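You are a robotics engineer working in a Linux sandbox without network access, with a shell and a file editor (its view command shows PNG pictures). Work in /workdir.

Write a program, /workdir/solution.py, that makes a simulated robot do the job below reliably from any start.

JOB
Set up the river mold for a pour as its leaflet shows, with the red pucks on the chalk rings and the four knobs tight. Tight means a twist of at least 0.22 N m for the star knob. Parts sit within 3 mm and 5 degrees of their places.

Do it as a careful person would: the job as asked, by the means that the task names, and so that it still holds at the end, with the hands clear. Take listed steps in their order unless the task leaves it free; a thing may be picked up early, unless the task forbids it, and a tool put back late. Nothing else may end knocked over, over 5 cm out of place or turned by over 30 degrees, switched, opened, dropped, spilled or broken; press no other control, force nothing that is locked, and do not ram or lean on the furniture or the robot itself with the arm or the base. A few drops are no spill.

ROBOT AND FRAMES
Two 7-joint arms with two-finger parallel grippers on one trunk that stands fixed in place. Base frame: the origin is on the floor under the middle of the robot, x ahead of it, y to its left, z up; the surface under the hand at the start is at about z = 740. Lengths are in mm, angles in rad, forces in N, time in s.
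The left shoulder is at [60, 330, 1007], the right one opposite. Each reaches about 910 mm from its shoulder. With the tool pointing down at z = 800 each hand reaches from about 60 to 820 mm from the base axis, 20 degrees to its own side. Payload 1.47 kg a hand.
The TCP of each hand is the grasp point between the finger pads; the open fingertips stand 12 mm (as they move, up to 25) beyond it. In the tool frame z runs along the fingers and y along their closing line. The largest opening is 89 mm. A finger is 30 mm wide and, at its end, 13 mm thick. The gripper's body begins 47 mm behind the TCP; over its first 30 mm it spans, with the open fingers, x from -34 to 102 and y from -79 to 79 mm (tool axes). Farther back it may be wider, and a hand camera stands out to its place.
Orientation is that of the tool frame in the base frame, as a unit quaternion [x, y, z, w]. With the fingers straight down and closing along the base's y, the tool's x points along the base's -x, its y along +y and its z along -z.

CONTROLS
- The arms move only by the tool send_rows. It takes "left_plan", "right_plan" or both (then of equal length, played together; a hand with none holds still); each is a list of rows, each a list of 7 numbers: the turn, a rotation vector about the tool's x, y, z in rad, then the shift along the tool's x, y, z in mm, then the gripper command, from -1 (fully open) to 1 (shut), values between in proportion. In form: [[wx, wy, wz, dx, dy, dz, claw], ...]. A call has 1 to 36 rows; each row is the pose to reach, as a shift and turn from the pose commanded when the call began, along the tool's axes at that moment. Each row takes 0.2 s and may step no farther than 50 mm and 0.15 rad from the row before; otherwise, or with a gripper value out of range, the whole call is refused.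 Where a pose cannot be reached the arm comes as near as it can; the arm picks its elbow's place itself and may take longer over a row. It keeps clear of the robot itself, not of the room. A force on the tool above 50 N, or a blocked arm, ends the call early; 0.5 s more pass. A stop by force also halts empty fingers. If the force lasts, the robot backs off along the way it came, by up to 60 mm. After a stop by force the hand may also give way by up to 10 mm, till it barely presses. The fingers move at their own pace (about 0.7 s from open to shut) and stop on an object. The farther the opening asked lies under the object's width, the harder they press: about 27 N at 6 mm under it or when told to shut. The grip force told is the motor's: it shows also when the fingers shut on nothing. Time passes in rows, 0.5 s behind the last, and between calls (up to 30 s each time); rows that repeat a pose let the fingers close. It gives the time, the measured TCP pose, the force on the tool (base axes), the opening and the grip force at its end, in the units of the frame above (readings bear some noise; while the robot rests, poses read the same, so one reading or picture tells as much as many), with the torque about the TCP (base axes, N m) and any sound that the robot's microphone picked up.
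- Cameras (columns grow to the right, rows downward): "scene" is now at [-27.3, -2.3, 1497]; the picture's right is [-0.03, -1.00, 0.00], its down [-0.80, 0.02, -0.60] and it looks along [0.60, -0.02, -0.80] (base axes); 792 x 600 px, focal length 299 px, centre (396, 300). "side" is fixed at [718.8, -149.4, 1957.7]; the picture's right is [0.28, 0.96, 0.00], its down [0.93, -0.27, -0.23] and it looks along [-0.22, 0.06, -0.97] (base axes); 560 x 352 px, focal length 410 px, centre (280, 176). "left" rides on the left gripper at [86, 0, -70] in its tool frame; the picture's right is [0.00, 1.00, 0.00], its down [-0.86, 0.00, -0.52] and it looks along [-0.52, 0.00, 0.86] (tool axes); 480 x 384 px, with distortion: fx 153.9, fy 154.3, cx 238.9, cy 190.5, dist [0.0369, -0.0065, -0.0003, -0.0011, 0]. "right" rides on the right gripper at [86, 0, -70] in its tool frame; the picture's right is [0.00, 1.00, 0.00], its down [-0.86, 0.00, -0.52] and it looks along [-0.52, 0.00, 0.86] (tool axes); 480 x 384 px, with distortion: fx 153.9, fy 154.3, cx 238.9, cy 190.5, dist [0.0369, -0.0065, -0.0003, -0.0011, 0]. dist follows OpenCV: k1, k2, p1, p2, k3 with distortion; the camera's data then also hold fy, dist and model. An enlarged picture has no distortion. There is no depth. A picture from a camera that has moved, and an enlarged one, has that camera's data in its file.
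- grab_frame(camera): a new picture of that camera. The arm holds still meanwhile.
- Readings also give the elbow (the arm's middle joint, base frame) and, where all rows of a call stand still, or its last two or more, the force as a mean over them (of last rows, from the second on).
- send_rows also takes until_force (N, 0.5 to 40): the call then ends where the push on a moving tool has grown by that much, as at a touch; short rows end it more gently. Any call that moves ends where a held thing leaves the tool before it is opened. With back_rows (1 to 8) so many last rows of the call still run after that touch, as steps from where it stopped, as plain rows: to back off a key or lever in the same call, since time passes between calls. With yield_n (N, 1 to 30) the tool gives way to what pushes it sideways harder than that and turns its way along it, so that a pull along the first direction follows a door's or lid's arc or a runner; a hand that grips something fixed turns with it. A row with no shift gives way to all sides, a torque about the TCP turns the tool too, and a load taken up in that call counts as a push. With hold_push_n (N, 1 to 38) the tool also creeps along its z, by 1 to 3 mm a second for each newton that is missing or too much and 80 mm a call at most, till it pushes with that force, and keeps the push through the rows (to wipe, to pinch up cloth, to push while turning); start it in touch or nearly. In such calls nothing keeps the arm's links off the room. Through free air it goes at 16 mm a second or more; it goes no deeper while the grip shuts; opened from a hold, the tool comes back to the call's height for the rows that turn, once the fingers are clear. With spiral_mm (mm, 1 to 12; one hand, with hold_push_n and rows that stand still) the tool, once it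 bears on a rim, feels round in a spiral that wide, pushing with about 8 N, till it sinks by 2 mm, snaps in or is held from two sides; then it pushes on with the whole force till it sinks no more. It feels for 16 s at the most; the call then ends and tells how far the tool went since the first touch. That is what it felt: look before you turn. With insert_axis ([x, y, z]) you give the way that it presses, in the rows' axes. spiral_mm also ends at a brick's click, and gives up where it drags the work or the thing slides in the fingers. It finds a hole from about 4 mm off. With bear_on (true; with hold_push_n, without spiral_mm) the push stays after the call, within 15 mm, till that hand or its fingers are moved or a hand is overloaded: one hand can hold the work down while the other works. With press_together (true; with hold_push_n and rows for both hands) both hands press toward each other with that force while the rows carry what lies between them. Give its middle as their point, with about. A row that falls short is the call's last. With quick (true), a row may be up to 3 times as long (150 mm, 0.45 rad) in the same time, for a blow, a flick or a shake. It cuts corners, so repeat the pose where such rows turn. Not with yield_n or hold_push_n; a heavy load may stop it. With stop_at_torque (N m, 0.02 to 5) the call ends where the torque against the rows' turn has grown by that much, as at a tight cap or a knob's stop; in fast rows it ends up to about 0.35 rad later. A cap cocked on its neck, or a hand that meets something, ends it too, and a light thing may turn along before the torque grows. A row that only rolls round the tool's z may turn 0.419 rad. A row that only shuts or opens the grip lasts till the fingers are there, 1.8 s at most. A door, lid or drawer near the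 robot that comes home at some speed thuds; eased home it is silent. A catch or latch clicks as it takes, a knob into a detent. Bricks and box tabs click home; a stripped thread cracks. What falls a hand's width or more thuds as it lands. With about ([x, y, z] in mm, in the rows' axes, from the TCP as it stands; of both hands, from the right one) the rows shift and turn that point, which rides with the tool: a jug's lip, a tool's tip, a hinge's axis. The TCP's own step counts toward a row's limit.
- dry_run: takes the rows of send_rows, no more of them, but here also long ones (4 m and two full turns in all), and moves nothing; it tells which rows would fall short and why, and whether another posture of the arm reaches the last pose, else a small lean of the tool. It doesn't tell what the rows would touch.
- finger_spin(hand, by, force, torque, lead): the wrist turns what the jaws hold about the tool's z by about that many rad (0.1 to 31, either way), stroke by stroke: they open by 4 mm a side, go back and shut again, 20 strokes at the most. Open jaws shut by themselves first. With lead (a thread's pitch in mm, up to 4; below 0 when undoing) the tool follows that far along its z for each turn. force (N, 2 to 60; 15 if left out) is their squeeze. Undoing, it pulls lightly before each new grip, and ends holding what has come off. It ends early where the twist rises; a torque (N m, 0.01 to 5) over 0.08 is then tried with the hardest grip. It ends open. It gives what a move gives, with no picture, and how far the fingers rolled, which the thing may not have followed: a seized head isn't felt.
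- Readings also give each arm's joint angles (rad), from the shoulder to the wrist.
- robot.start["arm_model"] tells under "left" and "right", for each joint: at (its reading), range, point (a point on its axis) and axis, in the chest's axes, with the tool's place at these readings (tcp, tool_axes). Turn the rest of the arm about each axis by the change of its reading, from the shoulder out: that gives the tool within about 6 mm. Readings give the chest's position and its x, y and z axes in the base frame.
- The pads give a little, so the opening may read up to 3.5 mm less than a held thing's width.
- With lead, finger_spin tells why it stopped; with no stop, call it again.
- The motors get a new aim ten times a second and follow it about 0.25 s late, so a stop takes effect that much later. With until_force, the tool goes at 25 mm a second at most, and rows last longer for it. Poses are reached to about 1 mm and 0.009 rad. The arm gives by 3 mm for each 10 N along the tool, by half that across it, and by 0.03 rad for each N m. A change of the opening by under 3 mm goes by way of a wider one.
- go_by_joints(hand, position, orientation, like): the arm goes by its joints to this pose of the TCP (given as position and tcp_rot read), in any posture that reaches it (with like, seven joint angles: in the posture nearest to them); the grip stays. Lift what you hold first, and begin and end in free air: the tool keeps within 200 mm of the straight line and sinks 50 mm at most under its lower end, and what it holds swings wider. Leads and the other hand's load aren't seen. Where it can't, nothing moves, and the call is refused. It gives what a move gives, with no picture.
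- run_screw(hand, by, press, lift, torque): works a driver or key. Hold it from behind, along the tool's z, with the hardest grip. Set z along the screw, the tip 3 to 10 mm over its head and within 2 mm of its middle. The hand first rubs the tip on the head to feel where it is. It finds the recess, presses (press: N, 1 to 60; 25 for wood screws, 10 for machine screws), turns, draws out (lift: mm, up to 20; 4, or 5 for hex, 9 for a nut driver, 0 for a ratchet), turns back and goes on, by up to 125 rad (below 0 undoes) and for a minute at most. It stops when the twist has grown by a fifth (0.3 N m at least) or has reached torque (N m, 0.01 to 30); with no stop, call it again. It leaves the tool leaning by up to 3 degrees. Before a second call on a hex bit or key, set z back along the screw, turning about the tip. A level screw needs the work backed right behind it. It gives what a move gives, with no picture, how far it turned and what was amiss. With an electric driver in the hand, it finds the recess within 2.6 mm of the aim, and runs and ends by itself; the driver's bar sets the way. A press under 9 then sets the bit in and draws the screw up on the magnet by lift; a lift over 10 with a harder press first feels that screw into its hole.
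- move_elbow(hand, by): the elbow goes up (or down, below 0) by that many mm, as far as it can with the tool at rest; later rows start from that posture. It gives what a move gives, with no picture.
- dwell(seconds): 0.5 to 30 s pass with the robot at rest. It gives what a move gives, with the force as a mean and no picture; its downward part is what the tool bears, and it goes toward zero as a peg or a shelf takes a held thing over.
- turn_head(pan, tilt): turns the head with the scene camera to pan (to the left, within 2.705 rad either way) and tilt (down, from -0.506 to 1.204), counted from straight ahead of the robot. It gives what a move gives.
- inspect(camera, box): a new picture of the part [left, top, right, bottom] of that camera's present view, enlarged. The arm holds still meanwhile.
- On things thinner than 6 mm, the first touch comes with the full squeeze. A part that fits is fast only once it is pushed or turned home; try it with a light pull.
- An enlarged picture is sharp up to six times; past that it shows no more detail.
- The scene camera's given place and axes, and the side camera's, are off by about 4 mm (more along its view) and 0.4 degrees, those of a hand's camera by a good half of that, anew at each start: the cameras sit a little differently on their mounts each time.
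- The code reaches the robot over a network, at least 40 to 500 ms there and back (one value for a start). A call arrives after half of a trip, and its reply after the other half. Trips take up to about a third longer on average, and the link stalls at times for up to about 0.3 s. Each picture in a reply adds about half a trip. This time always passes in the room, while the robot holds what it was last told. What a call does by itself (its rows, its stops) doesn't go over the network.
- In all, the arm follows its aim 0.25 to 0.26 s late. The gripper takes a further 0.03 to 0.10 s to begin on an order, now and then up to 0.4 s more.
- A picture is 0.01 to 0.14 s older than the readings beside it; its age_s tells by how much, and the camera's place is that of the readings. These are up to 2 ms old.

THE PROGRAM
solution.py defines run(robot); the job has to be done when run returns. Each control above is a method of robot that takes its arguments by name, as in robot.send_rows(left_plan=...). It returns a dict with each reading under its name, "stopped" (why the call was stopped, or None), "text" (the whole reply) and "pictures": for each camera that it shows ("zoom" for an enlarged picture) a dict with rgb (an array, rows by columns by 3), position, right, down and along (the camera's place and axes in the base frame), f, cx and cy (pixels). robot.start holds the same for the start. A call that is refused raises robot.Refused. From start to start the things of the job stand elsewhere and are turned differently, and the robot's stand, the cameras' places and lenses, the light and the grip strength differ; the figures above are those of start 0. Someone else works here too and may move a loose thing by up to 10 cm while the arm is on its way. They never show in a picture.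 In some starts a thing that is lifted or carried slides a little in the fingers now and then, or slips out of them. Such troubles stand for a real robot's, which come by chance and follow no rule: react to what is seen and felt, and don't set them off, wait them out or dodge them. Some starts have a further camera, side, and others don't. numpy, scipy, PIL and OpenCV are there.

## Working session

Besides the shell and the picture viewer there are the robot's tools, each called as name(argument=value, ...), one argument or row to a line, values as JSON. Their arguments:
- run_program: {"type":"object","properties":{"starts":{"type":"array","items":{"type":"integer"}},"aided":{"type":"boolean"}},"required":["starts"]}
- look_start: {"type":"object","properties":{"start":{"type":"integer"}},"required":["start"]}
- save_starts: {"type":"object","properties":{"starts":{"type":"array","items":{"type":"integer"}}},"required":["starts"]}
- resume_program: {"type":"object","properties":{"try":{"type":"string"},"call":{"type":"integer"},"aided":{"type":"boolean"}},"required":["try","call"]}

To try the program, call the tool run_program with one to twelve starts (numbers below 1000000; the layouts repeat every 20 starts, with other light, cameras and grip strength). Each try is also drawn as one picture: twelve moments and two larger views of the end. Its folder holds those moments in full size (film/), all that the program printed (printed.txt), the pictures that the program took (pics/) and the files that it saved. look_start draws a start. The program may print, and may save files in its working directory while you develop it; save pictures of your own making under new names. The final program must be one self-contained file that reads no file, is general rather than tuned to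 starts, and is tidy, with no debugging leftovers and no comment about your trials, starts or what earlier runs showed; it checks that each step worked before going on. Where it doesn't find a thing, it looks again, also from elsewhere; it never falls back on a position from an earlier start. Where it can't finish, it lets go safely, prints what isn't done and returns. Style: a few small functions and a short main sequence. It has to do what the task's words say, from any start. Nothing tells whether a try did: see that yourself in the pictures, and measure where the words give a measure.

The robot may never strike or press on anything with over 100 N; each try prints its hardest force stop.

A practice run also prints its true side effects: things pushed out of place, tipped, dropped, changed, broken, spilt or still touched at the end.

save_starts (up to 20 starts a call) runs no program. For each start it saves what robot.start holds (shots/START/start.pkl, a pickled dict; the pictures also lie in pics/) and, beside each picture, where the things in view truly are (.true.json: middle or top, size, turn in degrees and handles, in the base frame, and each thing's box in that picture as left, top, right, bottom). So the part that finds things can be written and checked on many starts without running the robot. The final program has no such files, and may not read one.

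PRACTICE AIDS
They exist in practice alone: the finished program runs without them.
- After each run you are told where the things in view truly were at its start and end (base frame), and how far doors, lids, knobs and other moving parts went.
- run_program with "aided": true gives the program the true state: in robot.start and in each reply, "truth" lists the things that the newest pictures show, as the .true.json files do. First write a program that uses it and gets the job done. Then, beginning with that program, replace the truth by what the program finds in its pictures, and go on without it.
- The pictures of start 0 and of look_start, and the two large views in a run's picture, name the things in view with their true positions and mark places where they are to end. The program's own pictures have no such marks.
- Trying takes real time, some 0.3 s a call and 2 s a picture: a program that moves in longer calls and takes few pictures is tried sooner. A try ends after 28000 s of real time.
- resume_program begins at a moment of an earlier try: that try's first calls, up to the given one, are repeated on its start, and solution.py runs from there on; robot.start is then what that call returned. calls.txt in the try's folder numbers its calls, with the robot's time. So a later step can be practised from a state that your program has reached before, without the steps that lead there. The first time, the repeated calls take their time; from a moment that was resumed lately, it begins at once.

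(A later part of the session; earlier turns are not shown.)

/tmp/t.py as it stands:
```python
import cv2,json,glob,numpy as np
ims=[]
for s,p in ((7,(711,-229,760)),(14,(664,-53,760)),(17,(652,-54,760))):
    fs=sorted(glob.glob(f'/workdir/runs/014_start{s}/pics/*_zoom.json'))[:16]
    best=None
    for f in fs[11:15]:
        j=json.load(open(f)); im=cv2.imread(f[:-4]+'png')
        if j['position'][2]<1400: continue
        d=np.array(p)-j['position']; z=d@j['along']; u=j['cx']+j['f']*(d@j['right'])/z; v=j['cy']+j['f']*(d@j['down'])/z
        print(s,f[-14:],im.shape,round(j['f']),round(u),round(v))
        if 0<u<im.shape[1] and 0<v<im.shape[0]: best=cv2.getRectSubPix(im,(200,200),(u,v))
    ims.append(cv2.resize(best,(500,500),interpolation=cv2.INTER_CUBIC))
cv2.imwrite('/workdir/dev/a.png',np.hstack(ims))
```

```bash
cd /workdir; cat src/c_arm.py src/d_bench.py src/dbg.py
```

```text
# ---------------------------------------------------------------- the robot

class Trouble(Exception):
    """A step did not work."""


HAND_CAMERA = pose((85.6, 0, -70), (0, -0.5440, 0)) @ flat(yaw=PI / 2)
UPPER_ARM, FOREARM, WRIST_SIDE, WRIST_DROP = 297.7, 351.2, 76.0, 247.0
OPEN = 89.0


def tip_beyond(opening):
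    """How far the fingertips stand beyond the TCP."""
    return np.interp(opening, (0, 18, 36, 53, 71, 89), (24.8, 25.2, 24.5, 23.2, 19.8, 12.5))


def hand_boxes(opening):
    """The gripper as pairs of corners in the tool frame; the camera comes last."""
    inner, tip = opening / 2, tip_beyond(opening)
    finger = [(15, 0, 13, 40, 0), (16, -2, 17, 52, 38), (16, 0, 32, 72, 50)]
    boxes = [((-x, side * (inner + y0), tip - z0), (x, side * (inner + y1), tip - z1))
             for x, y0, y1, z0, z1 in finger for side in (-1, 1)]
    return boxes + [((-7, -87, -95), (7, 87, -46)), ((-30, -50, -150), (30, 50, -49)),
                    ((-42, -42, -290), (42, 42, -100)), ((-68, -30, -160), (-30, 30, -78)),
                    ((50, -20, -130), (104, 20, -54))]


@functools.lru_cache(maxsize=64)
def hand_points(opening):
    """Points on the gripper's underside and on its edges."""
    points = []
    for index, (low, high) in enumerate(hand_boxes(opening)):
        pitch = 4 if index < 2 else 8
        x, y = np.meshgrid(*[np.linspace(a, b, int(abs(b - a) / pitch) + 2) for a, b in zip(low[:2], high[:2])])
        points.append(np.c_[x.ravel(), y.ravel(), np.full(x.size, high[2])])
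        points += [[(a, b, z) for a in (low[0], high[0]) for b in np.linspace(low[1], high[1], 3)]
                   for z in np.arange(low[2], high[2], 20)]
    return np.vstack(points)


def pointing_down(position, yaw):
    """The tool pose with the fingers straight down and the hand camera toward the yaw."""
    return flat(*position, yaw) @ pose(turn=(PI, 0, 0))


class Camera:
    def __init__(self, robot, name):
        self.robot, self.name = robot, name
        self.lens = robot.start["pictures"][name]
        self.mount, self.white = np.eye(4), np.full(3, 210.0)

    def shoot(self, frame, points):
        """An enlarged picture that holds the points, with the camera at about that frame."""
        size = np.array(self.lens["rgb"].shape[1::-1])
        local = carry_points(inverse(frame), points)
        rays = np.clip(local[:, :2] / np.maximum(local[:, 2:], 1), -1.7, 1.7)
        rays *= 1 + self.lens.get("dist", [0])[0] * np.minimum(norm(rays), 1.2)[:, None] ** 2
        pixels = np.clip(rays * self.lens["f"] + (self.lens["cx"], self.lens["cy"]), 0, size)
        low, high = pixels.min(axis=0), pixels.max(axis=0)
        half = np.maximum((high - low) / 2, size / 12)
        middle = np.clip((low + high) / 2, half, size - half)
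        reply = self.robot.inspect(camera=self.name, box=[int(v) for v in (*(middle - half), *(middle + half))])
        DBG.pic(self.name, reply)  #DBG
        return Picture(reply["pictures"]["zoom"], self.mount, self.white)


class Arm:
    def __init__(self, robot, side):
        self.robot, self.side = robot, side
        self.sign = 1 if side == "left" else -1
        self.shoulder = np.array([60.0, 330.0 * self.sign, 1007.0])
        self.camera = Camera(robot, side)
        self.opening = OPEN
        self.parked = False
        self.read(robot.start)

    def read(self, reply):
        DBG.reply(self, reply)  #DBG
        self.pose = pose(reply[self.side + "_position"], Rotation.from_quat(reply[self.side + "_tcp_rot"]).as_rotvec())
        self.width = reply[self.side + "_width"]
        self.force = np.array(reply.get(self.side + "_mean force", reply[self.side + "_wrist_force"]))
        self.elbow = np.array(reply[self.side + "_elbow"])
        self.stopped, self.text = reply["stopped"], reply["text"]

    def rows(self, steps, **options):
        claw = float(np.clip(1 - 2 * self.opening / OPEN, -1, 1))
        plan = [[*map(float, step[3:]), *map(float, step[:3]), claw] for step in steps]
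        self.read(self.robot.send_rows(**{self.side + "_plan": plan}, **options))

    def move(self, target, pace=25.0, **options):
        """Goes straight to the target; tells whether it got there without a stop."""
        step = offset(self.pose, target)
        count = min(int(max(norm(step[:3]) / pace, norm(step[3:]) / 0.1)) + 1, 36)
        self.rows([step * (i + 1) / count for i in range(count)], **options)
        return not self.stopped

    def open_to(self, opening):
        self.opening = opening
        self.rows([np.zeros(6)])

    def posture(self, target, slack=10.0):
        """The joint angles, with the elbow on top, that reach the target; None if it is out of reach."""
        axis = target[:3, 2]
        toward = target[:3, 3] - WRIST_DROP * axis - self.shoulder
        azimuth = math.atan2(toward[1], toward[0])
        radial = np.array([math.cos(azimuth), math.sin(azimuth), 0])
        ahead = radial - (radial @ axis) * axis
        wrist = toward - WRIST_SIDE * ahead / norm(ahead)
        span = norm(wrist)
        roll = math.atan2(target[:3, 1] @ ahead, target[:3, 0] @ ahead)
        if not 200 < span < UPPER_ARM + FOREARM - slack or abs(roll) > PI - 0.2:
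            return None
        lift = math.acos((UPPER_ARM ** 2 + span ** 2 - FOREARM ** 2) / (2 * UPPER_ARM * span))
        bend = math.acos((span ** 2 - UPPER_ARM ** 2 - FOREARM ** 2) / (2 * UPPER_ARM * FOREARM))
        shoulder, elbow = math.atan2(wrist @ radial, wrist[2]) - lift - 0.177, bend + 0.4
        return np.array([-self.sign * azimuth, shoulder, 0, elbow, 0,
                         PI - shoulder - elbow - math.asin(axis @ radial), self.sign * roll])

    def drawn_in(self, target):
        """The target, moved toward the shoulder and turned as far as it takes to reach it."""
        inward = (self.shoulder - target[:3, 3]) * (1, 1, 0)
        for distance, turn in itertools.product(range(0, 400, 3), (0, 0.1, -0.1, 0.25)):
            nearer = pose(inward / norm(inward) * distance) @ target @ flat(yaw=turn)
            if self.posture(nearer, 8) is not None:
                return nearer
        raise Trouble("a place is out of reach")

    def between(self, start, end, share):
        """A pose on the arc round the shoulder from start to end."""
        ends = []
        for frame in (start, end):
            x, y, z = frame[:3, 3] - self.shoulder
            local = flat(yaw=-math.atan2(y, x)) @ frame
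            tilt = Rotation.align_vectors([local[:3, 2]], [-UP])[0].as_rotvec()
            ends.append(np.array([math.atan2(y, x), math.hypot(x, y), z, yaw_of(pose(turn=-tilt) @ local), *tilt]))
        azimuth, radius, z, yaw, *tilt = ends[0] + share * (ends[1] - ends[0])
        return flat(*self.shoulder, azimuth) @ pose((radius, 0, z), tilt) @ pointing_down((0, 0, 0), yaw)

    def swing(self, target):
        """Goes to the target by the joints, in legs, from and to free air."""
        start, self.parked = self.pose, False
        legs = int(norm(target[:3, 3] - start[:3, 3]) / 450) + 1
        for leg in range(legs):
            goal = self.drawn_in(self.between(start, target, (leg + 1) / legs))
            self.read(self.robot.go_by_joints(hand=self.side, position=goal[:3, 3].tolist(),
                                              orientation=Rotation.from_matrix(goal[:3, :3]).as_quat().tolist(),
                                              like=self.posture(goal, 0).tolist()))
            if self.stopped:
                return False
        return True

    def look(self, points):
        picture = self.camera.shoot(self.pose @ HAND_CAMERA, points)
        self.pose = picture.given @ inverse(HAND_CAMERA)
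        picture.arm_solids = self.solids()
        return picture

    def solids(self):
        """What the arm hides from a camera."""
        wrist = carry_points(self.pose, (0, 0, -WRIST_DROP))
        forearm = pose(self.elbow, Rotation.align_vectors([wrist - self.elbow], [UP])[0].as_rotvec())
        return [box(self.pose, *corners) for corners in hand_boxes(self.width)] + [
            box(forearm, (-55, -55, -50), (55, 55, norm(wrist - self.elbow) + 30))]


# ---------------------------------------------------------------- the bench

WORK_AREA = ((250, 900), (-780, 620))
STUDS = [(x, y) for y in (75, -75) for x in (90, -90)]
SURE = 0.6


class Part:
    def __init__(self, shape, frame):
        self.shape, self.frame, self.seat = shape, frame, None

    def corners(self, margin=0.0, frame=None):
        half = self.shape.half + margin
        corners = itertools.product((-half[0], half[0]), (-half[1], half[1]), (margin / 2, -self.shape.height))
        return carry_points(self.frame if frame is None else frame, list(corners))


class Bench:
    """What is known of the mold and of the parts, and the ways to look at them."""

    def __init__(self, robot):
        self.robot = robot
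        self.arms = [Arm(robot, "left"), Arm(robot, "right")]
        self.head, self.head_frame = Camera(robot, "scene"), None
        self.plate, self.studs, self.leaflet, self.parts = None, [], None, []
        self.seats, self.safe_z = {}, TABLE + 123

    @property
    def mold(self):
        return self.plate.frame

    def things(self, but=None):
        return [thing for thing in (self.plate, *self.studs, *self.parts) if thing is not but]

    def solids(self, but=None):
        return [thing.shape.solid(thing.frame) for thing in self.things(but)]

    def clearance(self, points, but=None):
        """How far the points keep from the things on the table and from the leaning leaflet."""
        low, high = points.min(axis=0) - ROOMY, points.max(axis=0) + ROOMY
        near = [t for t in self.things(but) if t.frame[2, 3] > low[2]
                and norm(np.clip(t.frame[:2, 3], low[:2], high[:2]) - t.frame[:2, 3]) < norm(t.shape.half)]
        return min([t.shape.clearance(t.frame, points) for t in near] + [self.leaflet_clearance(points)])

    def leaflet_clearance(self, points):
        if self.leaflet is None:
            return ROOMY
        along, behind, above = carry_points(inverse(self.leaflet), points).T
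        return min(ROOMY, np.maximum(np.abs(along) - 215, 0.5 * above - 0.87 * (behind + 22)).min())

    def aloft(self, tool, load=()):
        """The tool's pose straight above, where the hand and its load (points in its frame) clear everything."""
        points = np.vstack([[(x, 0, 25) for x in (-15, 15)], *load])
        return raised(tool, max(0, self.safe_z - carry_points(tool, points)[:, 2].min()))

    def way_is_clear(self, arm, start, end, load=()):
        points = np.vstack([hand_points(60), *load])
        return all(self.leaflet_clearance(carry_points(arm.drawn_in(arm.between(start, end, share)), points)) > 15
                   for share in np.linspace(0.1, 0.9, 9))

    def rise(self, arm, load=()):
        """Lifts the hand till it and its load are clear of everything; tells whether nothing stopped it."""
        top = self.aloft(arm.pose, load)
        height = top[2, 3] - arm.pose[2, 3]
        if height < 3:
            return True
        if arm.posture(top, 8) is None and height > 50 and not arm.move(raised(arm.pose, 45)):
            return False
        return arm.move(arm.drawn_in(top))

    def park(self, *arms):
        for arm in arms or self.arms:
            if not arm.parked:
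                self.rise(arm)
                arm.parked = arm.swing(pointing_down((250, 560 * arm.sign, 1000), 0))

    def head_view(self, points):
        picture = self.head.shoot(self.head_frame, points)
        picture.frame, picture.arm_solids = self.head_frame, [solid for arm in self.arms for solid in arm.solids()]
        return picture

    def look_around(self, site, radius=200):
        """Pictures of a site on the table from two sides with a hand camera, and with the head."""
        points = [(site[0] + x, site[1] + y, TABLE + 20) for x, y in circle(radius, count=8)]
        arm, other = sorted(self.arms, key=lambda arm: norm(arm.shoulder[:2] - site[:2]))
        self.park(other)
        self.rise(arm)
        pictures = []
        for turn in (PI / 2, -PI / 2):
            x, y = site[:2] - arm.shoulder[:2]
            arm.swing(pointing_down((*site[:2], TABLE + 240), math.atan2(y, x) + turn))
            pictures.append(arm.look(points))
        self.park(arm)
        return pictures + [self.head_view(points)]

    def survey_views(self):
        self.park()
        (x0, x1), (y0, y1) = WORK_AREA
        return [self.head_view(list(itertools.product((x0, x1), (y - 30, y + (y1 - y0) / 3 + 30), (TABLE, TABLE + 45))))
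                for y in np.linspace(y0, y1, 4)[:-1]]

    def find_plate(self):
        """Finds the base plate with the head, turning it further if need be."""
        for pan in (-0.1, 0.2, -0.4):
            self.robot.turn_head(pan=pan, tilt=0.93)
            self.head_frame = Picture(self.robot.grab_frame(camera="scene")["pictures"]["scene"]).given
            pictures = self.survey_views()
            guesses = candidates(PLATE, pictures, ((330, 720), (-400, 300)), TABLE + PLATE.height)[:2]
            fits = [fit(PLATE, guess @ flat(yaw=yaw), (3, 3, 3, 0.005, 0.005, 0.02), pictures)
                    for guess in guesses for yaw in (0, PI)]
            frame, share = max(fits, key=lambda entry: entry[1], default=(None, 0))
            if share > SURE:
                self.plate = Part(PLATE, flat(*frame[:2, 3], TABLE + PLATE.height, yaw_of(frame)))
                return
        raise Trouble("the base plate is not to be seen")

    def plate_views(self, arm):
        """The hand camera's given pose and the plate as seen from it, with the wrist turned four ways."""
        views = []
        toward = self.mold[:3, 3] - arm.shoulder
        for turn in (2.4, 0.8, -0.8, -2.4):
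            yaw = math.atan2(toward[1], toward[0]) + turn
            arm.swing(pointing_down(self.mold[:3, 3] + (0, 0, 150), yaw))
            picture = arm.look(self.plate.corners(15))
            frame, share = fit(PLATE, self.mold, (5, 5, 4, 0.006, 0.006, 0.015), [picture])
            frame, share = fit(PLATE, frame, (1.5, 1.5, 1.5, 0.005, 0.005, 0.005), [picture])
            DBG.fit('cal', PLATE, frame, share, [picture], arm.solids())  #DBG
            if share > SURE:
                views.append((picture.given, inverse(picture.frame) @ frame))
                white = np.median(top_colours(PLATE, frame, [picture]), axis=0) * arm.camera.white
        if len(views) < 3:
            raise Trouble(f"the {arm.side} hand camera does not show the base plate")
        arm.camera.white = white
        self.park(arm)
        return views

    def calibrate(self):
        """Works out where the plate truly is and how the cameras sit on their mounts."""
        views = [self.plate_views(arm) for arm in self.arms]
        reading, mounting = np.repeat([0.5, 0.0015], 3), np.repeat([2.0, 0.0035], 3)

        def misses(x):
            mold = self.mold @ flat(x[0], x[1], 0, x[2])
            return np.concatenate([offset(nudged(given, mount), mold @ inverse(seen)) / reading
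                                   for mount, own in zip((x[3:9], x[9:]), views) for given, seen in own]
                                  + [x[3:9] / mounting, x[9:] / mounting])

        x = least_squares(misses, np.zeros(15), x_scale=np.r_[1, 1, 0.003, mounting, mounting]).x
        DBG.say('calibration', x * np.r_[1, 1, 1000, 1, 1, 1, 1000, 1000, 1000, 1, 1, 1, 1000, 1000, 1000], misses(x).reshape(-1, 6).std(0))  #DBG
        self.plate.frame = self.mold @ flat(x[0], x[1], 0, x[2])
        for arm, mount in zip(self.arms, (x[3:9], x[9:])):
            arm.camera.mount = nudged(np.eye(4), mount)
        self.studs = [Part(shape, self.mold @ flat(x, y, shape.height)) for x, y in STUDS for shape in (STUD, NUT)]
        picture = self.head_view(self.plate.corners(25))
        for spread in ((6, 6, 5, 0.008, 0.008, 0.012), (2, 2, 4, 0.01, 0.01, 0.005)):
            frame, share = fit(PLATE, self.mold, spread, [picture], self.solids(self.plate))
            picture.frame = self.head_frame = self.mold @ inverse(frame) @ picture.frame
        DBG.fit('head', PLATE, self.mold, share, [picture], self.solids(self.plate))  #DBG
        DBG.say('mold', self.mold[:3, 3], yaw_of(self.mold), 'head', offset(picture.given, self.head_frame) * [1, 1, 1, 1000, 1000, 1000])  #DBG
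        if share < SURE:
            raise Trouble("the head camera does not show the base plate")
        self.head.white = np.median(top_colours(PLATE, self.mold, [picture]), axis=0) * self.head.white

    def is_free(self, shape, frame, but=None, overlap=3):
        """Whether a part could stand there without being deeper than the overlap inside something else."""
        inner = along_outline(shape.outline * (1 - overlap / shape.half), 6)[0]
        points = carry_points(frame, np.c_[inner, np.full(len(inner), 3 - shape.height)])
        return self.clearance(points, but) > 0

    def search(self, shape, pictures, area, z, count, but=None):
        """The poses, best first, of parts of this shape that are not known yet."""
        solids, found = self.solids(but), []
        guesses = (guess for guess in candidates(shape, pictures, area, z) if self.is_free(shape, guess, but))
        for guess in itertools.islice(guesses, count + 6):
            frame, share = settle(shape, guess, pictures, solids)
            if shape is LONG_WALL:
                side = max((frame, frame @ flat(yaw=PI)), key=lambda way: spot_contrast(shape, way, pictures, solids))
                frame, share = settle(shape, side, pictures, solids)
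            found.append((likeness(shape, frame, share, pictures, solids), frame))
        DBG.say('search', shape.name, ' '.join(f'{q:.2f}({g[0,3]:.0f},{g[1,3]:.0f},{np.degrees(yaw_of(g)):.0f})' for q, g in sorted(found, key=lambda entry: -entry[0])[:count + 3]))  #DBG
        return [frame for sureness, frame in sorted(found, key=lambda entry: -entry[0]) if sureness > SURE]

    def survey(self, shapes):
        """Looks afresh, with the head, for the loose parts of these shapes."""
        pictures = self.survey_views()
        if self.leaflet is None:
            x, y = self.mold[:2, 3]
            for foot in candidates(LEAFLET_FOOT, pictures, ((x + 200, x + 420), (y - 250, y + 250)), TABLE):
                if abs(yaw_of(foot) - PI / 2) < 0.4:
                    self.leaflet = foot @ flat(yaw=PI)
                    break
        self.parts = [part for part in self.parts if part.seat is not None or part.shape not in shapes]
        for shape in shapes:
            self.add_found(shape, pictures, WORK_AREA, TABLE + shape.height)

    def missing(self, shape):
        return KIT[shape] - sum(part.shape is shape for part in self.parts)

    def add_found(self, shape, pictures, area, z):
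        for frame in self.search(shape, pictures, area, z, self.missing(shape)) if self.missing(shape) else ():
            if self.missing(shape) and self.is_free(shape, frame):
                self.parts.append(Part(shape, frame))

    def register(self, arm, pictures):
        """Corrects the arm's pose, and that of its pictures, by where these show the base plate."""
        spread = (0.7, 0.7, 0.7, 0.002, 0.002, 0.002)
        frame, share = fit(PLATE, self.mold, spread, pictures, self.solids(self.plate))
        DBG.fit('reg', PLATE, frame, share, pictures, self.solids(self.plate))  #DBG
        if share > 0.4:
            correction = self.mold @ inverse(frame)
            arm.pose = correction @ arm.pose
            for picture in pictures:
                picture.frame = correction @ picture.frame

import pickle, time  #DBG
np.set_printoptions(precision=2, suppress=True, linewidth=220)  #DBG
class DBG:  #DBG
    n = 0; t = 0; log = []; truth = []; k = 0; t0 = time.time()  #DBG
    def say(*a):  #DBG
        with open('log.txt', 'a') as f: print(f'[{DBG.t:.0f}s #{DBG.n}]', *a, file=f)  #DBG
    def pic(name, reply): DBG.truth = reply.get('truth', [])  #DBG
    def reply(arm, r):  #DBG
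        DBG.t = r['t']; DBG.n = getattr(arm.robot, '_n', 0)  #DBG
        known = ('t', 'left_', 'right_', 'chest', 'head pan', 'left joints allow', 'right joints allow')  #DBG
        extra = [l for l in r['text'].split('\n') if not l.startswith(('t:', 'stops so far') + known[1:])]  #DBG
        if extra: DBG.say('   >', arm.side, ' | '.join(extra).replace("; the commanded pose now lies on the row's line, as far along as the tool got", '').replace('the force on the tool changed by as much as was asked', 'touch'), r[arm.side + '_wrist_force'], r[arm.side + '_ft_torque'])  #DBG
    def fit(tag, shape, frame, share, pictures, solids):  #DBG
        ims = []  #DBG
        for p in pictures:  #DBG
            im = np.clip(p.image * 215, 0, 255).astype(np.uint8)[..., ::-1].copy()  #DBG
            keep = shape.shown_from(carry_points(inverse(frame), p.frame[:3, 3])) & p.sees(carry_points(frame, shape.points), solids)  #DBG
            for u in p.project(carry_points(frame, shape.points[keep])): cv2.circle(im, (int(u[0] * 16 - 8), int(u[1] * 16 - 8)), 14, (255, 0, 255), -1, cv2.LINE_AA, 4)  #DBG
            ims.append(cv2.resize(im, (im.shape[1] * 384 // im.shape[0], 384), interpolation=cv2.INTER_AREA))  #DBG
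        DBG.k += 1; im = np.hstack(ims); cv2.putText(im, f'{DBG.k} {tag} {shape.name} {share:.2f} t={DBG.t:.0f}', (5, 18), 0, 0.55, (0, 255, 255), 2)  #DBG
        cv2.imwrite(f'd{DBG.k:03d}_{tag}.jpg', im, [1, 88])  #DBG
    def save(bench, name):  #DBG
        class P(pickle.Pickler):  #DBG
            def persistent_id(self, o): return 'robot' if o is bench.robot else o.name if isinstance(o, Shape) else '@' + o.__name__ if isinstance(o, type) and o.__module__ == DBG.__module__ else None  #DBG
        n = getattr(bench.robot, '_n', 0) - 1; DBG.say('SAVED', name, n)  #DBG
        for c in [bench.head] + [a.camera for a in bench.arms]: c.lens = {k: v for k, v in c.lens.items() if k != 'rgb'} | {'rgb': np.zeros(c.lens['rgb'].shape[:2] + (0,))}  #DBG
        with open(f'state_{n}.pkl', 'wb') as f: P(f).dump(bench)  #DBG
    def load(robot, data):  #DBG
        import io, base64, zlib  #DBG
        shapes = {s.name: s for s in globals().values() if isinstance(s, Shape)}  #DBG
        class U(pickle.Unpickler):  #DBG
            def persistent_load(self, i): return robot if i == 'robot' else globals()[i[1:]] if i[0] == '@' else shapes[i]  #DBG
        return U(io.BytesIO(zlib.decompress(base64.b64decode(data)))).load()  #DBG
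def six(d): return np.r_[d[:3], np.array(d[3:]) * 1000].round(1)  #DBG
```

```bash
cd /workdir; cat src/e_1plan.py src/e_2handle.py src/f_main.py src/x2.py
```

```text
# ---------------------------------------------------------------- choosing a move

GROOVE, POCKET, WALL_TOP, THREAD = 6.0, 5.5, 38.0, 7.0
SLAB_GAP = 17.5
TWIST = 0.32
LEANS = (0.25, 0.5, 0.75, 0.9)


class Seat:
    """Where a part belongs. It is set down at the landing; the last entry mm of its way there are narrow."""

    def __init__(self, frame, entry=0.0, shift=(0, 0, 0)):
        self.frame, self.entry, self.landing = frame, entry, frame @ pose(shift)


def seats_for(bench, shape):
    mold, sides = bench.mold, (1, -1)
    if shape is LONG_WALL:
        return [Seat(mold @ flat(66 * s, 0, WALL_TOP, s * PI / 2), GROOVE) for s in sides]
    if shape is SHORT_WALL:
        return [Seat(mold @ flat(0, 136 * s, WALL_TOP), shape.height) for s in sides]
    if shape is SLAB:
        return [Seat(mold @ flat(36.4 * s, 0, 22, s * PI / 2), WALL_TOP, (0, SLAB_GAP, 0)) for s in sides]
    if shape is PUCK:
        slabs = [part.frame for part in bench.parts if part.shape is SLAB and part.seat]
        return [Seat(slab @ flat(x, -8.3, 22), WALL_TOP - 22) for slab in slabs for x in (75, -75)]
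    if shape is BAR:
        return [Seat(mold @ flat(0, 75 * s, 60), STUD.height - 44) for s in sides]
    if shape is KNOB:
        return [Seat(mold @ flat(x, y, 80), STUD.height - 60 - THREAD, (0, 0, THREAD)) for x, y in STUDS]
    return [Seat(mold @ flat(-93, 0, shape.height - POCKET), POCKET - 2.5, (0, 0, 2.5))]


class Hold:
    """A way to grip a part: the tool's pose in the part's frame, and the part's width there."""

    def __init__(self, width, depth, x, y=0.0, yaw=0.0, lean=0.0, cost=0.0):
        self.width, self.depth, self.lean, self.cost = width, depth, lean, cost + 8 * lean
        tip = flat(x, y, -depth, yaw) @ pose((11 * math.sin(lean), 0, 15 * math.sin(lean)), (PI, 0, 0))
        self.tool = tip @ pose(turn=(0, lean, 0)) @ pose((0, 0, -tip_beyond(width)))


def holds_for(shape, lean=0.0):
    """Holds with a lean are for far parts, and for the level, so that the knuckles pass the knobs."""
    def depth(upright):
        return min(shape.height - 3, 28) if lean else upright

    if shape in (LONG_WALL, SHORT_WALL):
        return [Hold(12, depth(24), x, 0, yaw, lean, abs(x) / 12) for x in (0, 15, -15, 30, -30) for yaw in (0, PI)]
    if shape is SLAB:
        return [Hold(width, depth(deep), x, width / 2 - 23.4, yaw, lean, abs(x) / 30 + (17 - deep) / 3)
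                for x, width in ((30, 46.7), (42, 46.5), (56, 46.4), (-36, 37), (-44, 35))
                for yaw in (0, PI) for deep in (17, 12)]
    if shape is BAR:
        return [Hold(26, depth(12.5), x, 0, 0, lean, abs(x) / 12) for x in (0, 20, -20, 40, -40)]
    if shape is KNOB:
        return [Hold(35, depth(13), 0, 0, yaw, lean) for yaw in np.arange(6) * PI / 15]
    if shape is PUCK:
        return [Hold(26, depth(13), x, 0, 0, lean, abs(x) / 3) for x in (0, 4, -4)]
    return [Hold(26, 10.5, 0, 0, 0, lean or 0.43)]


def touches_for(shape):
    """Holds that only bear on the part's top, to drag it."""
    return [Hold(50 * (shape.half[0] > 30), 0, 0, 0, yaw) for yaw in (PI / 2, -PI / 2)]


def same_ways(shape, frame):
    """All the poses in which the shape looks as it does in this one."""
    return [frame @ flat(yaw=yaw) for yaw in np.arange(0, 2 * PI - 0.01, shape.period or PI / 18)]


class Stance:
    """An arm's hold on a part at one place, with the opening at which the fingers pass and what it costs."""

    def __init__(self, bench, arm, part, frame, hold, plays):
        self.arm, self.frame, self.hold, self.cost = arm, frame, hold, math.inf
        self.tool = frame @ hold.tool
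        joints = arm.posture(raised(self.tool, 35), 9)
        if joints is None or abs(joints[6]) > PI - 0.4:
            return
        self.roll = joints[6]
        for play in plays:
            room = bench.clearance(carry_points(self.tool, hand_points(hold.width + 2 * play)), part)
            cost = 4 * max(0, 5 - min(room, play)) ** 2 / 9 + max(0, 10 - room) / 10
            if room > 1 and cost < self.cost:
                self.cost, self.opening = cost, hold.width + 2 * play
        self.cost += 0.5 * (arm.posture(raised(self.tool, 60), 35) is None)


class Move:
    """Takes a part from one stance to another, which is at a seat or at a free spot on the way to one."""

    def __init__(self, part, pick, place, seat):
        self.part, self.pick, self.place, self.seat = part, pick, place, seat
        self.arm, self.hold, self.in_hand = pick.arm, pick.hold, None
        facing = place.tool[0, 0] if part.shape not in (LONG_WALL, SLAB) else 1
        self.cost = pick.cost + place.cost + self.hold.cost + 0.25 * abs(pick.roll - place.roll) + 0.7 * (1 - facing)

    @property
    def load(self):
        return self.part.corners(frame=inverse(self.hold.tool))


def stances(bench, arm, part, frame, hold, plays):
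    """The few best stances with this hold on a part in this pose."""
    if norm(frame[:2, 3] - arm.shoulder[:2]) > 770 + 250 * hold.lean:
        return []
    found = [Stance(bench, arm, part, way, hold, plays) for way in same_ways(part.shape, frame)]
    return [stance for stance in found if stance.cost < math.inf]


def moves_to(bench, parts, seats, holds):
    """The moves, best first, that take one of the parts to one of the seats."""
    moves = []
    for arm, hold in itertools.product(bench.arms, holds):
        picks = [(part, pick) for part in parts for pick in stances(bench, arm, part, part.frame, hold, (7, 5, 3))]
        for seat in seats if picks else ():
            for place in stances(bench, arm, parts[0], seat.landing, hold, (2.6,)):
                moves += [Move(part, pick, place, seat) for part, pick in picks
                          if hold.depth or abs(wrap(yaw_of(pick.frame) - yaw_of(place.frame))) < 0.15]
    return sorted(moves, key=lambda move: move.cost)


def free_spots(bench, part):
    """Places in and around the mold where the part can stand for a while with room about it."""
    shape, spots = part.shape, []
    if shape in (LONG_WALL, SHORT_WALL):
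        spots += [(0, y, 0, yaw) for y in ((0,) if shape is LONG_WALL else (-50, 0, 50)) for yaw in (PI / 2, -PI / 2)]
    spots += [(x, y * side, -PLATE.height, yaw) for x in (-70, 0, 70) for y in (225, 290) for side in (1, -1)
              for yaw in ((0, PI / 2, PI) if shape.half[0] > 30 else (0,))]
    for x, y, z, yaw in spots:
        frame = bench.mold @ flat(x, y, z + shape.height, yaw)
        around = along_outline(rectangle(*shape.half + 8), 6)[0]
        if bench.clearance(carry_points(frame, np.c_[around, np.full(len(around), 12 - shape.height)]), part) > 10 \
                and bench.is_free(shape, frame, part):
            yield Seat(frame)


def spots_beside(bench, part):
    """Places nearby to which the part can be dragged."""
    for angle in np.arange(8) * PI / 4:
        for distance in (8, 16, 24, 32, 40):
            frame = flat(distance * math.cos(angle), distance * math.sin(angle)) @ part.frame
            if not bench.is_free(part.shape, frame, part, -3):
                break
            if distance in (24, 40):
                yield Seat(frame)


def useful(bench, part, spots, seats):
    """The spots, best first, from which the part can go on to one of the seats."""
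    home, costs = part.frame, {}
    for spot in list(spots):
        part.frame = spot.frame
        onward = moves_to(bench, [part], seats, holds_for(part.shape))
        if onward:
            costs[spot] = onward[0].cost
    part.frame = home
    return sorted(costs, key=costs.get)


def detours(bench, part, seats):
    """Lists of moves, the plainest first, that bring the part to where a hand can take it to a seat."""
    spots = useful(bench, part, free_spots(bench, part), seats)
    yield moves_to(bench, [part], spots, holds_for(part.shape))
    if part.shape not in (LONG_WALL, SHORT_WALL):
        for spot in useful(bench, part, spots_beside(bench, part), seats + spots[:2]):
            yield moves_to(bench, [part], [spot], touches_for(part.shape))
    for lean in LEANS:
        yield moves_to(bench, [part], spots, holds_for(part.shape, lean))


def choose_move(bench, parts, seats):
    direct = moves_to(bench, parts, seats, holds_for(parts[0].shape))
    for moves in itertools.chain([direct], *[detours(bench, part, seats) for part in parts]):
        for move in moves:
            load = move.load
            if bench.way_is_clear(move.arm, bench.aloft(move.pick.tool, load), bench.aloft(move.place.tool, load), load):
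                return move
    raise Trouble(f"no hand finds a way to bring a {parts[0].shape.name} to its place")


# ---------------------------------------------------------------- handling a part

def travel(bench, arm, target, load=()):
    """Takes the hand up and over to above the target, with the other hand out of the way."""
    bench.park(*[other for other in bench.arms if other is not arm])
    above = bench.aloft(target, load)
    if not bench.rise(arm, load):
        raise Trouble("the hand is held back")
    if not len(load) and not bench.way_is_clear(arm, arm.pose, above):
        bench.park(arm)
    if not arm.swing(above):
        raise Trouble("the hand was stopped on its way")


def sight(bench, arm, part, play):
    """Makes sure, with the hand camera, that the part still stands where it was seen."""
    picture = arm.look(part.corners(8 + 3 * play))
    frame, sureness = settle(part.shape, part.frame, [picture], bench.solids(part), play)
    DBG.fit('sight', part.shape, frame, sureness, [picture], bench.solids(part))  #DBG
    DBG.say('sight', part.shape.name, round(sureness, 2), six(offset(part.frame, frame)), DBG.k)  #DBG
    if sureness < 0.45:
        raise Trouble(f"a {part.shape.name} is not where it was")
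    part.frame = frame


def holding(move):
    return abs(move.arm.width - move.hold.width + 1) < 5


def pick_up(bench, move):
    arm, part, hold = move.arm, move.part, move.hold
    part.frame, part.seat = move.pick.frame, None
    travel(bench, arm, move.pick.tool)
    arm.open_to(move.pick.opening + 6)
    sight(bench, arm, part, 3.0)
    arm.move(raised(part.frame @ hold.tool, hold.depth + 8), until_force=5)
    arm.opening = move.pick.opening
    sight(bench, arm, part, 1.5)
    arm.open_to(move.pick.opening)
    arm.move(part.frame @ hold.tool, until_force=4)
    DBG.say('at grasp', six(offset(part.frame @ hold.tool, arm.pose)))  #DBG
    if arm.stopped and offset(arm.pose, part.frame @ hold.tool)[2] > 3:
        raise Trouble(f"the fingers did not get down to a {part.shape.name}")
    arm.open_to(0)
    DBG.say('width', arm.width)  #DBG
    move.in_hand = inverse(hold.tool)
    if not holding(move):
        raise Trouble(f"the fingers missed a {part.shape.name}")
    arm.move(raised(arm.pose, 25), pace=8)


def measure(bench, arm, part, anchor, play):
    """Fits the part to pictures of the hand camera and the head; the anchor gives the guess of its pose."""
    shape, part.frame = part.shape, anchor()
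    pictures = [arm.look(bench.plate.corners(8)), arm.look(part.corners(16))]
    bench.register(arm, pictures)
    pictures = [pictures[1], bench.head_view(part.corners(16))]
    size, fits = shape.half[0], []
    for play in (play, 5):
        spread = (play, play, play, 0.0007, play / size, 0.4 * play / size) if size > 30 else (
            play, play, play, 0.002, 0.002, 0.05 * play if shape.period else 0.001)
        fits.append(fit(shape, anchor(), spread, pictures, bench.solids(part)))
    part.frame, share = fits[int(fits[1][1] > fits[0][1] + 0.05)]
    DBG.fit('watch', part.shape, part.frame, share, pictures, bench.solids(part))  #DBG
    DBG.note = f'{fits[0][1]:.2f} {fits[1][1]:.2f} moved {six(offset(anchor(), part.frame))} {DBG.k}'  #DBG
    return share


def watch(bench, move, play=1.0):
    """Measures how the part sits in the fingers; gives the height of its highest point over its landing."""
    arm, part = move.arm, move.part
    if not holding(move):
        raise Trouble(f"a {part.shape.name} has slipped from the fingers")
    measure(bench, arm, part, lambda: arm.pose @ move.in_hand, play)
    DBG.say('watch', DBG.note, 'off', six(offset(move.place.frame, part.frame)))  #DBG
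    move.in_hand = inverse(arm.pose) @ part.frame
    return (part.corners()[:, 2] - part.corners(frame=move.place.frame)[:, 2]).max()


def steer(move, height, force=4):
    """Brings the held part to that height over its landing, or as far as it goes without a push."""
    return move.arm.move(raised(move.place.frame, height) @ inverse(move.in_hand), until_force=force)


def jiggle(move):
    """Bears lightly on the held part and moves it about its place, so that it finds its way in."""
    arm, frame, size = move.arm, move.part.frame, move.part.shape.half[0]
    level = raised(move.place.frame, frame[2, 3] - move.place.frame[2, 3])
    turns = np.arange(1, 31) / 30
    sway = 1.5 * np.sin(turns * PI) ** 0.5
    poses = [level @ flat(r * math.cos(a), r * math.sin(a), 0, min(r / size, 0.015) * math.sin(0.6 * a))
             for r, a in zip(sway, turns * 8 * PI)]
    arm.rows([offset(arm.pose, way @ inverse(move.in_hand)) for way in poses], hold_push_n=3.5,
             insert_axis=(-arm.pose[2, :3]).tolist())


def set_down(bench, move):
    arm, entry = move.arm, move.seat.entry
    travel(bench, arm, move.place.tool, move.load)
    watch(bench, move, 2)
    for attempt in range(4):
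        steer(move, entry + 6)
        watch(bench, move)
        for step in range(3):
            steer(move, -2)
            if watch(bench, move) < min(2.6, entry / 2 or 2.6):
                return
            if step < 2:
                jiggle(move)
                watch(bench, move)
    raise Trouble(f"a {move.part.shape.name} does not go into its place")


def let_go(bench, move):
    arm, part = move.arm, move.part
    arm.open_to(move.place.opening)
    arm.move(raised(arm.pose, move.hold.depth + 12), pace=8)
    arm.move(raised(arm.pose, 25))


def check(bench, arm, part, goal):
    """Measures where the part has come to rest; gives how far that is from the goal."""
    guess = part.frame
    measure(bench, arm, part, lambda: guess, 1.5)
    DBG.say('check', DBG.note, 'off', six(offset(goal, part.frame)), 'at', part.frame[:3, 3])  #DBG
    return offset(goal, part.frame)


def drag(bench, move, beyond=(0, 0)):
    """Draws a part along with the fingertips on its top."""
    arm, part, hold = move.arm, move.part, move.hold
    part.frame = move.pick.frame
    travel(bench, arm, move.pick.tool)
    arm.open_to(hold.width)
    arm.move(raised(part.frame @ hold.tool, 25), until_force=4)
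    sight(bench, arm, part, 2.0)
    arm.move(raised(part.frame @ hold.tool, -3), until_force=3)
    step = offset(arm.pose, flat(*beyond) @ move.place.frame @ inverse(part.frame) @ arm.pose) * (1, 1, 0, 0, 0, 1)
    arm.rows([np.zeros(6)] * 3 + [step * (i + 1) / 12 for i in range(12)], hold_push_n=6)
    part.frame = move.place.frame
    arm.move(raised(arm.pose, 45), pace=10)


def slide_home(bench, part, seat):
    """Draws a slab against its wall."""
    for attempt in range(3):
        for move in moves_to(bench, [part], [Seat(seat.frame)], touches_for(SLAB))[:1]:
            drag(bench, move, -2.5 * seat.frame[:2, 1])
            if (np.abs(check(bench, move.arm, part, seat.frame)[:2]) < (2, 1.2)).all():
                return
    raise Trouble("a slab does not come to lie against its wall")


def tighten(bench, move):
    arm = move.arm
    for attempt in range(6):
        arm.read(arm.robot.finger_spin(hand=arm.side, by=31, force=15, torque=TWIST, lead=1.25))
        DBG.say('spin', arm.pose[:3, 3], arm.stopped)  #DBG
        if arm.stopped:
            break
    if "twist" not in (arm.stopped or ""):
        raise Trouble("a knob does not get tight")
    move.part.frame = move.seat.frame


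# ---------------------------------------------------------------- the job

def bring(bench, move, seats):
    part, final = move.part, move.seat in seats
    if not move.hold.depth:
        drag(bench, move)
        check(bench, move.arm, part, move.place.frame)
        return
    pick_up(bench, move)
    set_down(bench, move)
    if final and part.shape is KNOB:
        tighten(bench, move)
    let_go(bench, move)
    check(bench, move.arm, part, move.place.frame)
    if final and part.shape is SLAB:
        slide_home(bench, part, move.seat)
    if final:
        part.seat = move.seat


def fill_seats(bench, shape):
    seats = bench.seats.setdefault(shape, seats_for(bench, shape))
    for attempt in range(2 * len(seats) + 4):
        empty = [seat for seat in seats if not any(part.seat is seat for part in bench.parts)]
        if not empty:
            return
        DBG.save(bench, shape.name)  #DBG
        if not [part for part in bench.parts if part.shape is shape and part.seat is None]:
            raise Trouble('LOST ' + shape.name)
        move = choose_move(bench, [part for part in bench.parts if part.shape is shape and part.seat is None], empty)
        DBG.say('MOVE' if move.hold.depth else 'MOVE drag', shape.name, move.arm.side, move.part.frame[:2, 3], '->', move.place.frame[:3, 3], round(move.cost, 1))  #DBG
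        try:
            bring(bench, move, seats)
        except Trouble as trouble:
            DBG.say('TROUBLE', trouble)  #DBG
            move.arm.open_to(move.pick.opening)
            DBG.say('hand at', move.arm.pose[:3, 3])  #DBG
            bench.survey([shape])
            r = bench.robot.grab_frame(camera='scene')  #DBG
            for t in r.get('truth', []):  #DBG
                if shape.name.split()[-1] in t['name']: DBG.say('   TRUTH', t['name'], t['centre'], t['yaw'], 'tilt', t['tilt'])  #DBG


def run(robot):
    bench = Bench(robot) if not RESUME else DBG.load(robot, RESUME)
    if not RESUME:
        bench.find_plate()
        bench.calibrate()
        bench.survey(list(KIT))
    try:
        for shape in list(KIT)[:STAGES]:
            fill_seats(bench, shape)
    except Trouble as t:
        DBG.say('GIVE UP', t)
    DBG.save(bench, 'end')  #DBG
    bench.park()
def run(robot):
    b = Bench(robot); b.find_plate(); b.calibrate(); b.survey(list(KIT))
    seed = int(abs(robot.start['right_position'][0] * 10 + robot.start['left_position'][1] * 1000)); rng = np.random.default_rng(seed)
    stage = {552: 0, 540: 1, 714: 2, 505: 4, 559: 5, 507: 0}.get(int([t for t in robot.start["truth"] if "long" in t["name"]][0]["centre"][0]), 0); DBG.say('STAGE', stage)
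    for shape in list(KIT)[:stage]: fill_seats(b, shape)
    shapes = list(KIT)[stage:]; rng.shuffle(shapes); k = 0
    for shape in shapes + (shapes if stage >= 1 else []) + ([KNOB] if stage >= 4 else []):
      try:
        picks = [(st.cost + h.cost, p, st) for arm in b.arms for p in b.parts if p.shape is shape and p.seat is None for h in holds_for(shape, 0) for st in stances(b, arm, p, p.frame, h, (7, 5, 3))]
        if not picks: continue
        _, p, st = min(picks, key=lambda e: e[0]); mv = Move(p, st, st, None); arm = mv.arm
        pick_up(b, mv); b.rise(arm, mv.load)
        t = rng.uniform(0.5, 1.1) if rng.random() < 0.6 else rng.uniform(0, 0.5)
        site = p.frame[:2, 3] * (1 - t) + t * b.mold[:2, 3] + rng.normal(size=2) * 25
        x, y = site - arm.shoulder[:2]
        goal = pointing_down((*site, 0), math.atan2(y, x) + rng.uniform(-2, 2)); goal = b.aloft(goal, mv.load)
        goal = raised(goal, 10) @ pose(turn=(rng.uniform(-.45, .45), rng.uniform(-.1, .1) * (1 if shape.half[0] > 30 else 7), 0))
        arm.swing(goal)
        d = rng.normal(size=2); d = d / norm(d) * rng.uniform(3, 25)
        plan = [[0, 0, 0, d[0] * i, d[1] * i, 0, 1 if i < 2 else -1] for i in range(1, 6)]
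        arm.opening = OPEN
        arm.read(robot.send_rows(**{arm.side + '_plan': plan})); arm.open_to(OPEN)
        b.parts.remove(p); site = arm.pose[:3, 3]
        pics = b.look_around(site)
        truth = robot.grab_frame(camera='scene').get('truth', [])
        r2 = DBG.truth
        data = dict(shape=shape.name, site=site, truth=truth, pics=[dict(vars(q), image=q.image.astype(np.float16)) for q in pics], things=[(t.shape.name, t.frame) for t in b.things()], leaflet=b.leaflet)
        pickle.dump(data, open(f'drop_{k}.pkl', 'wb')); k += 1
        DBG.say('DROP', shape.name, site, [(t['centre'], t['tilt']) for t in truth if shape.name.split()[-1] in t['name']])
        near = [t for t in truth if shape.name.split()[0].replace('long', 'long') in t['name'] or shape.name in t['name']]
      except Exception as e:
        DBG.say('EXC', repr(e)); 
        for a in b.arms: a.open_to(OPEN)
    b.park()
```

```bash
cd /workdir; cat dev/h.py dev/drops.py dev/ed.py dev/log.sh dev/m.py dev/plan.py dev/t.py; nproc; ls runs
```

```text
import sys; sys.path.insert(0,'/workdir/dev')
from drops import *
import os
os.makedirs('/tmp/h',exist_ok=True); os.chdir('/tmp/h')
for i in map(int,sys.argv[1:]):
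    b,shape,site,pics,tr=load(i); t0=time.time()
    fr=hunt(shape,pics,b.things(),site,230); t1=time.time()
    sol=b.solids(); res=[]
    for f,sc in zip(fr,DBG.scores):
        sp=(2,2,2,*(1.5/np.maximum(np.r_[shape.height/2,shape.half[0],shape.half[0]],shape.half[1])))
        g,q=fit(shape,f,sp,pics,sol); res.append((q+sc,q,sc,g))
    res.sort(key=lambda e:-e[0]); _,q,sc,g=res[0]
    m=(g@shape.middle)[:3,3]; tilt=np.degrees(math.acos(np.clip(g[2,2],-1,1)))
    t=min(tr,key=lambda t:norm(np.array(t['centre'])-m)) if tr else dict(centre=[0,0,0],tilt=0)
    e=norm(np.array(t['centre'])-m); dt=abs(tilt-t['tilt'])
    if shape in (LONG_WALL,SHORT_WALL,BAR,PUCK): dt=min(dt,abs(180-tilt-t['tilt']))
    print(i,shape.name,'OK ' if e<5 and dt<12 else 'BAD',f"share {q:.2f} sc {sc:.2f} err {e:.0f} tilt {tilt:.0f}/{t['tilt']} z{t['centre'][2]:.0f} d{norm(np.array(t['centre'][:2])-site[:2]):.0f} {t1-t0:.0f}s",flush=True)
    DBG.k=i-1; DBG.fit('h',shape,g,q,pics,sol)
import sys,glob,pickle,time
exec(open('/workdir/solution.py').read())
DBG.say=lambda *a:0
SH={s.name:s for s in list(globals().values()) if isinstance(s,Shape)}
NM={'long wall':'long mold wall','short wall':'short mold wall','slab':'walnut slab','clamp bar':'clamp bar','puck':'hold-down puck','level':'bubble level','knob':'star knob'}
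FILES=sorted(glob.glob('/workdir/runs/016*/drop_*.pkl'))
def load(i):
    d=pickle.load(open(FILES[i],'rb')); pics=[]
    for q in d['pics']:
        p=Picture.__new__(Picture); p.__dict__.update(q); p.image=p.image.astype(np.float32); pics.append(p)
    b=Bench.__new__(Bench); th=[Part(SH[n],f) for n,f in d['things']]
    b.plate,b.studs,b.parts,b.leaflet=th[0],th[1:9],th[9:],d['leaflet']
    shape=SH[d['shape']]
    known=[p.frame[:3,3] for p in b.parts if p.shape is shape]
    tr=[t for t in d['truth'] if t['name']==NM[shape.name] and all(norm(np.array(t['centre'][:2])-k[:2])>4 for k in known)]
    return b,shape,d['site'],pics,tr
def rgb(p): return np.clip(p.image*215,0,255).astype(np.uint8)[...,::-1].copy()
if __name__=='__main__':
    ims=[]
    for i in range(len(FILES)):
        b,shape,site,pics,tr=load(i)
        if shape.half[0]>30 or not tr: continue
        for t in tr[-1:] if len(tr)==1 else [min(tr,key=lambda t:norm(np.array(t['centre'][:2])-site[:2]))]:
            row=[]
            for p in pics:
                u=p.project(np.array(t['centre'],float)); s=int(60*p.f/norm(p.frame[:3,3]-t['centre']))
                row.append(cv2.resize(cv2.getRectSubPix(rgb(p),(s,s),tuple(map(float,u))),(130,130),interpolation=cv2.INTER_CUBIC))
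            im=np.hstack(row); cv2.putText(im,f"{i} {shape.name} t{t['tilt']} z{t['centre'][2]:.0f} d{norm(np.array(t['centre'][:2])-site[:2]):.0f}",(2,12),0,0.45,(0,255,255),1); ims.append(im)
    while len(ims)%5: ims.append(ims[0]*0)
    cv2.imwrite('/workdir/dev/a.png',np.vstack([np.hstack(ims[i:i+5]) for i in range(0,len(ims),5)]))
    print([(p.image.shape,round(p.f)) for p in pics])
def sub(name, *pairs):
    p='/workdir/src/'+name; s=open(p).read()
    for a,b in zip(pairs[::2],pairs[1::2]):
        assert s.count(a)==1,(name,a,s.count(a))
        s=s.replace(a,b)
    open(p,'w').write(s)
def block(name, start, end, new):
    p='/workdir/src/'+name; s=open(p).read()
    i=s.index(start); j=s.index(end,i+1) if end else len(s)
    open(p,'w').write(s[:i]+new+s[j:])
#!/bin/bash
d=$(ls -d /workdir/runs/$1 2>/dev/null || ls -d /workdir/runs/$1* | head -1); f=$d/log.txt; [ -f $f ] || f=$d/printed.txt
grep -v -e SAVED -e search $f | sed 's/stopped in row//; s/; the commanded pose is now the measured one//; s/  */ /g; s/the left tool went since the first touch/went/; s/the right tool went since the first touch/went/; s/it sank and bears again, or is held from two sides/sank/' | cut -c1-200
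import sys,glob,cv2,numpy as np
d=glob.glob(f'/workdir/runs/{sys.argv[1]}*')[0]
fs=[]
for a in sys.argv[2:]:
    if '-' in a and a[0].isdigit(): lo,hi=map(int,a.split('-')); ks=range(lo,hi+1)
    elif a.isdigit(): ks=[int(a)]
    else: fs+=sorted(glob.glob(f'{d}/{a}')); continue
    for k in ks: fs+=glob.glob(f'{d}/d{k:03d}_*.jpg')
ims=[cv2.imread(f) for f in fs]; ims=[cv2.resize(i,(i.shape[1]*384//i.shape[0],384),interpolation=cv2.INTER_AREA) for i in ims]
rows=[[]];W=2000
for i in ims:
    if sum(x.shape[1] for x in rows[-1])+i.shape[1]>W and rows[-1]: rows.append([])
    rows[-1].append(i)
rows=[np.hstack(r) for r in rows]; W=max(r.shape[1] for r in rows)
cv2.imwrite('/workdir/dev/a.png',np.vstack([np.pad(r,((0,0),(0,W-r.shape[1]),(0,0))) for r in rows]))
import sys,time,pickle; sys.path.insert(0,'/workdir/dev')
from tr import truth
exec(open('/workdir/solution.py').read())
NM={'long mold wall':LONG_WALL,'short mold wall':SHORT_WALL,'walnut slab':SLAB,'clamp bar':BAR,'hold-down puck':PUCK,'bubble level':LEVEL,'star knob':KNOB}
def tpose(t):
    sh=NM[t['name']]; yaw=np.radians(t['yaw'])+(PI/2 if sh in(SHORT_WALL,BAR) else 0)
    return flat(t['centre'][0],t['centre'][1],TABLE+sh.height,yaw)
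class R: pass
DBG.say=lambda *a:0
LF={0:(300,54),2:(322,-16),15:(310,-108),1:(280,60),3:(290,70),6:(272,10),7:(268,40),8:(310,-30),9:(304,26),10:(308,-20),11:(286,50),12:(264,102),13:(258,-70),14:(272,-70),16:(296,0),17:(310,-68)}
plates=pickle.load(open('/workdir/dev/plates.pkl','rb'))
def make(i):
    r=R(); r.start=pickle.load(open(f'/workdir/shots/{i}/start.pkl','rb')); r.start.setdefault('stopped',None); r.start['text']=''
    b=Bench(r); b.plate=Part(PLATE,flat(*plates[i],759)); b.studs=[Part(shape, b.mold @ flat(x, y, shape.height)) for x, y in STUDS for shape in (STUD, NUT)]
    b.parts=[Part(NM[t['name']],tpose(t)) for t in truth(i)]
    b.leaflet=b.mold@flat(*LF.get(i,(285,0)),-19,-PI/2)
    return b
if __name__=='__main__':
  for i in map(int,sys.argv[1:]) if sys.argv[1:] else range(20):
    b=make(i); out=[]; t0=time.time()
    for shape in KIT:
        seats=seats_for(b,shape); out.append('|')
        while True:
            parts=[p for p in b.parts if p.shape is shape and p.seat is None]
            free=[s for s in seats if not any(p.seat is s for p in b.parts)]
            if not parts: break
            try: m=choose_move(b,parts,free)
            except Trouble as e:
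                out.append(f'FAIL({shape.name} {parts[0].frame[:2,3]})'); parts[0].seat=free[0]; parts[0].frame=free[0].frame; continue
            m.part.frame=m.seat.frame
            if m.seat in seats: m.part.seat=m.seat
            out.append(f"{m.arm.side[0]}{'' if m.seat in seats else '*'}{f'^{m.hold.lean}' if m.hold.lean else ''}{'' if m.hold.depth else 'D'}:{m.cost:.0f}")
    print(i,plates[i],' '.join(out),f'{time.time()-t0:.0f}s',flush=True)
import sys; sys.path.insert(0,'/workdir/dev')
from tv import *
from u import rect
fs=sorted(glob.glob('/workdir/runs/011_start1/pics/*_zoom.png'))
mount=nudged(np.eye(4),np.array([.81,1.44,1.89+1,-.00176,.00022,.00224]))
ims=[]
def view(k,x,y,z):
    p=Picture(load(f'/workdir/runs/011_start1/pics/{k:03d}_zoom'),mount); print(k,p.frame[:3,3])
    v=plan_view([p],((x-25,x+25),(y-25,y+25)),z,0.1); im=np.clip(v*230,0,255).astype(np.uint8)
    if z==760: im=np.clip(v*500,0,255).astype(np.uint8)
    for a in range(0,500,50): im[a,::4]=255; im[::4,a]=255
    ims.append(im); return v
v=view(677,702,81,760); view(699,593,452,755); view(697,593,452,755)
for f in fs:
    d=json.load(open(f[:-3]+'json')) if 0 else load(f)
    if norm(d['position'][:2]-(410,519))<100: 
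        view(int(f[-12:-9]),410,519,762)
        if len(ims)>4: break
g=v.mean(2); c=np.argwhere(g[150:350,150:350]<0.12).mean(0)+150; print(c)
a=np.radians(np.arange(0,360,4)); r=np.arange(0,230)
prof=cv2.remap(g,(c[1]+np.outer(np.sin(a),r)).astype('f4'),(c[0]+np.outer(np.cos(a),r)).astype('f4'),1)
e=np.abs(np.gradient(prof,axis=1)); print((e[:,100:200].argmax(1)+100)/10); print((e[:,20:80].argmax(1)+20).mean()/10)
ims.append(ims[0]*0)
sv(np.vstack([np.hstack(ims[:3]),np.hstack(ims[3:6])]))
2
014_start10
014_start11
014_start12
014_start13
014_start14
014_start16
014_start17
014_start18
014_start6
014_start7
014_start8
014_start9
015_start0
015_start1
015_start10
015_start11
015_start16
015_start18
015_start2
015_start3
015_start4
015_start5
016_start0
016_start1
016_start10
016_start2
016_start3
016_start4
016_start5
```

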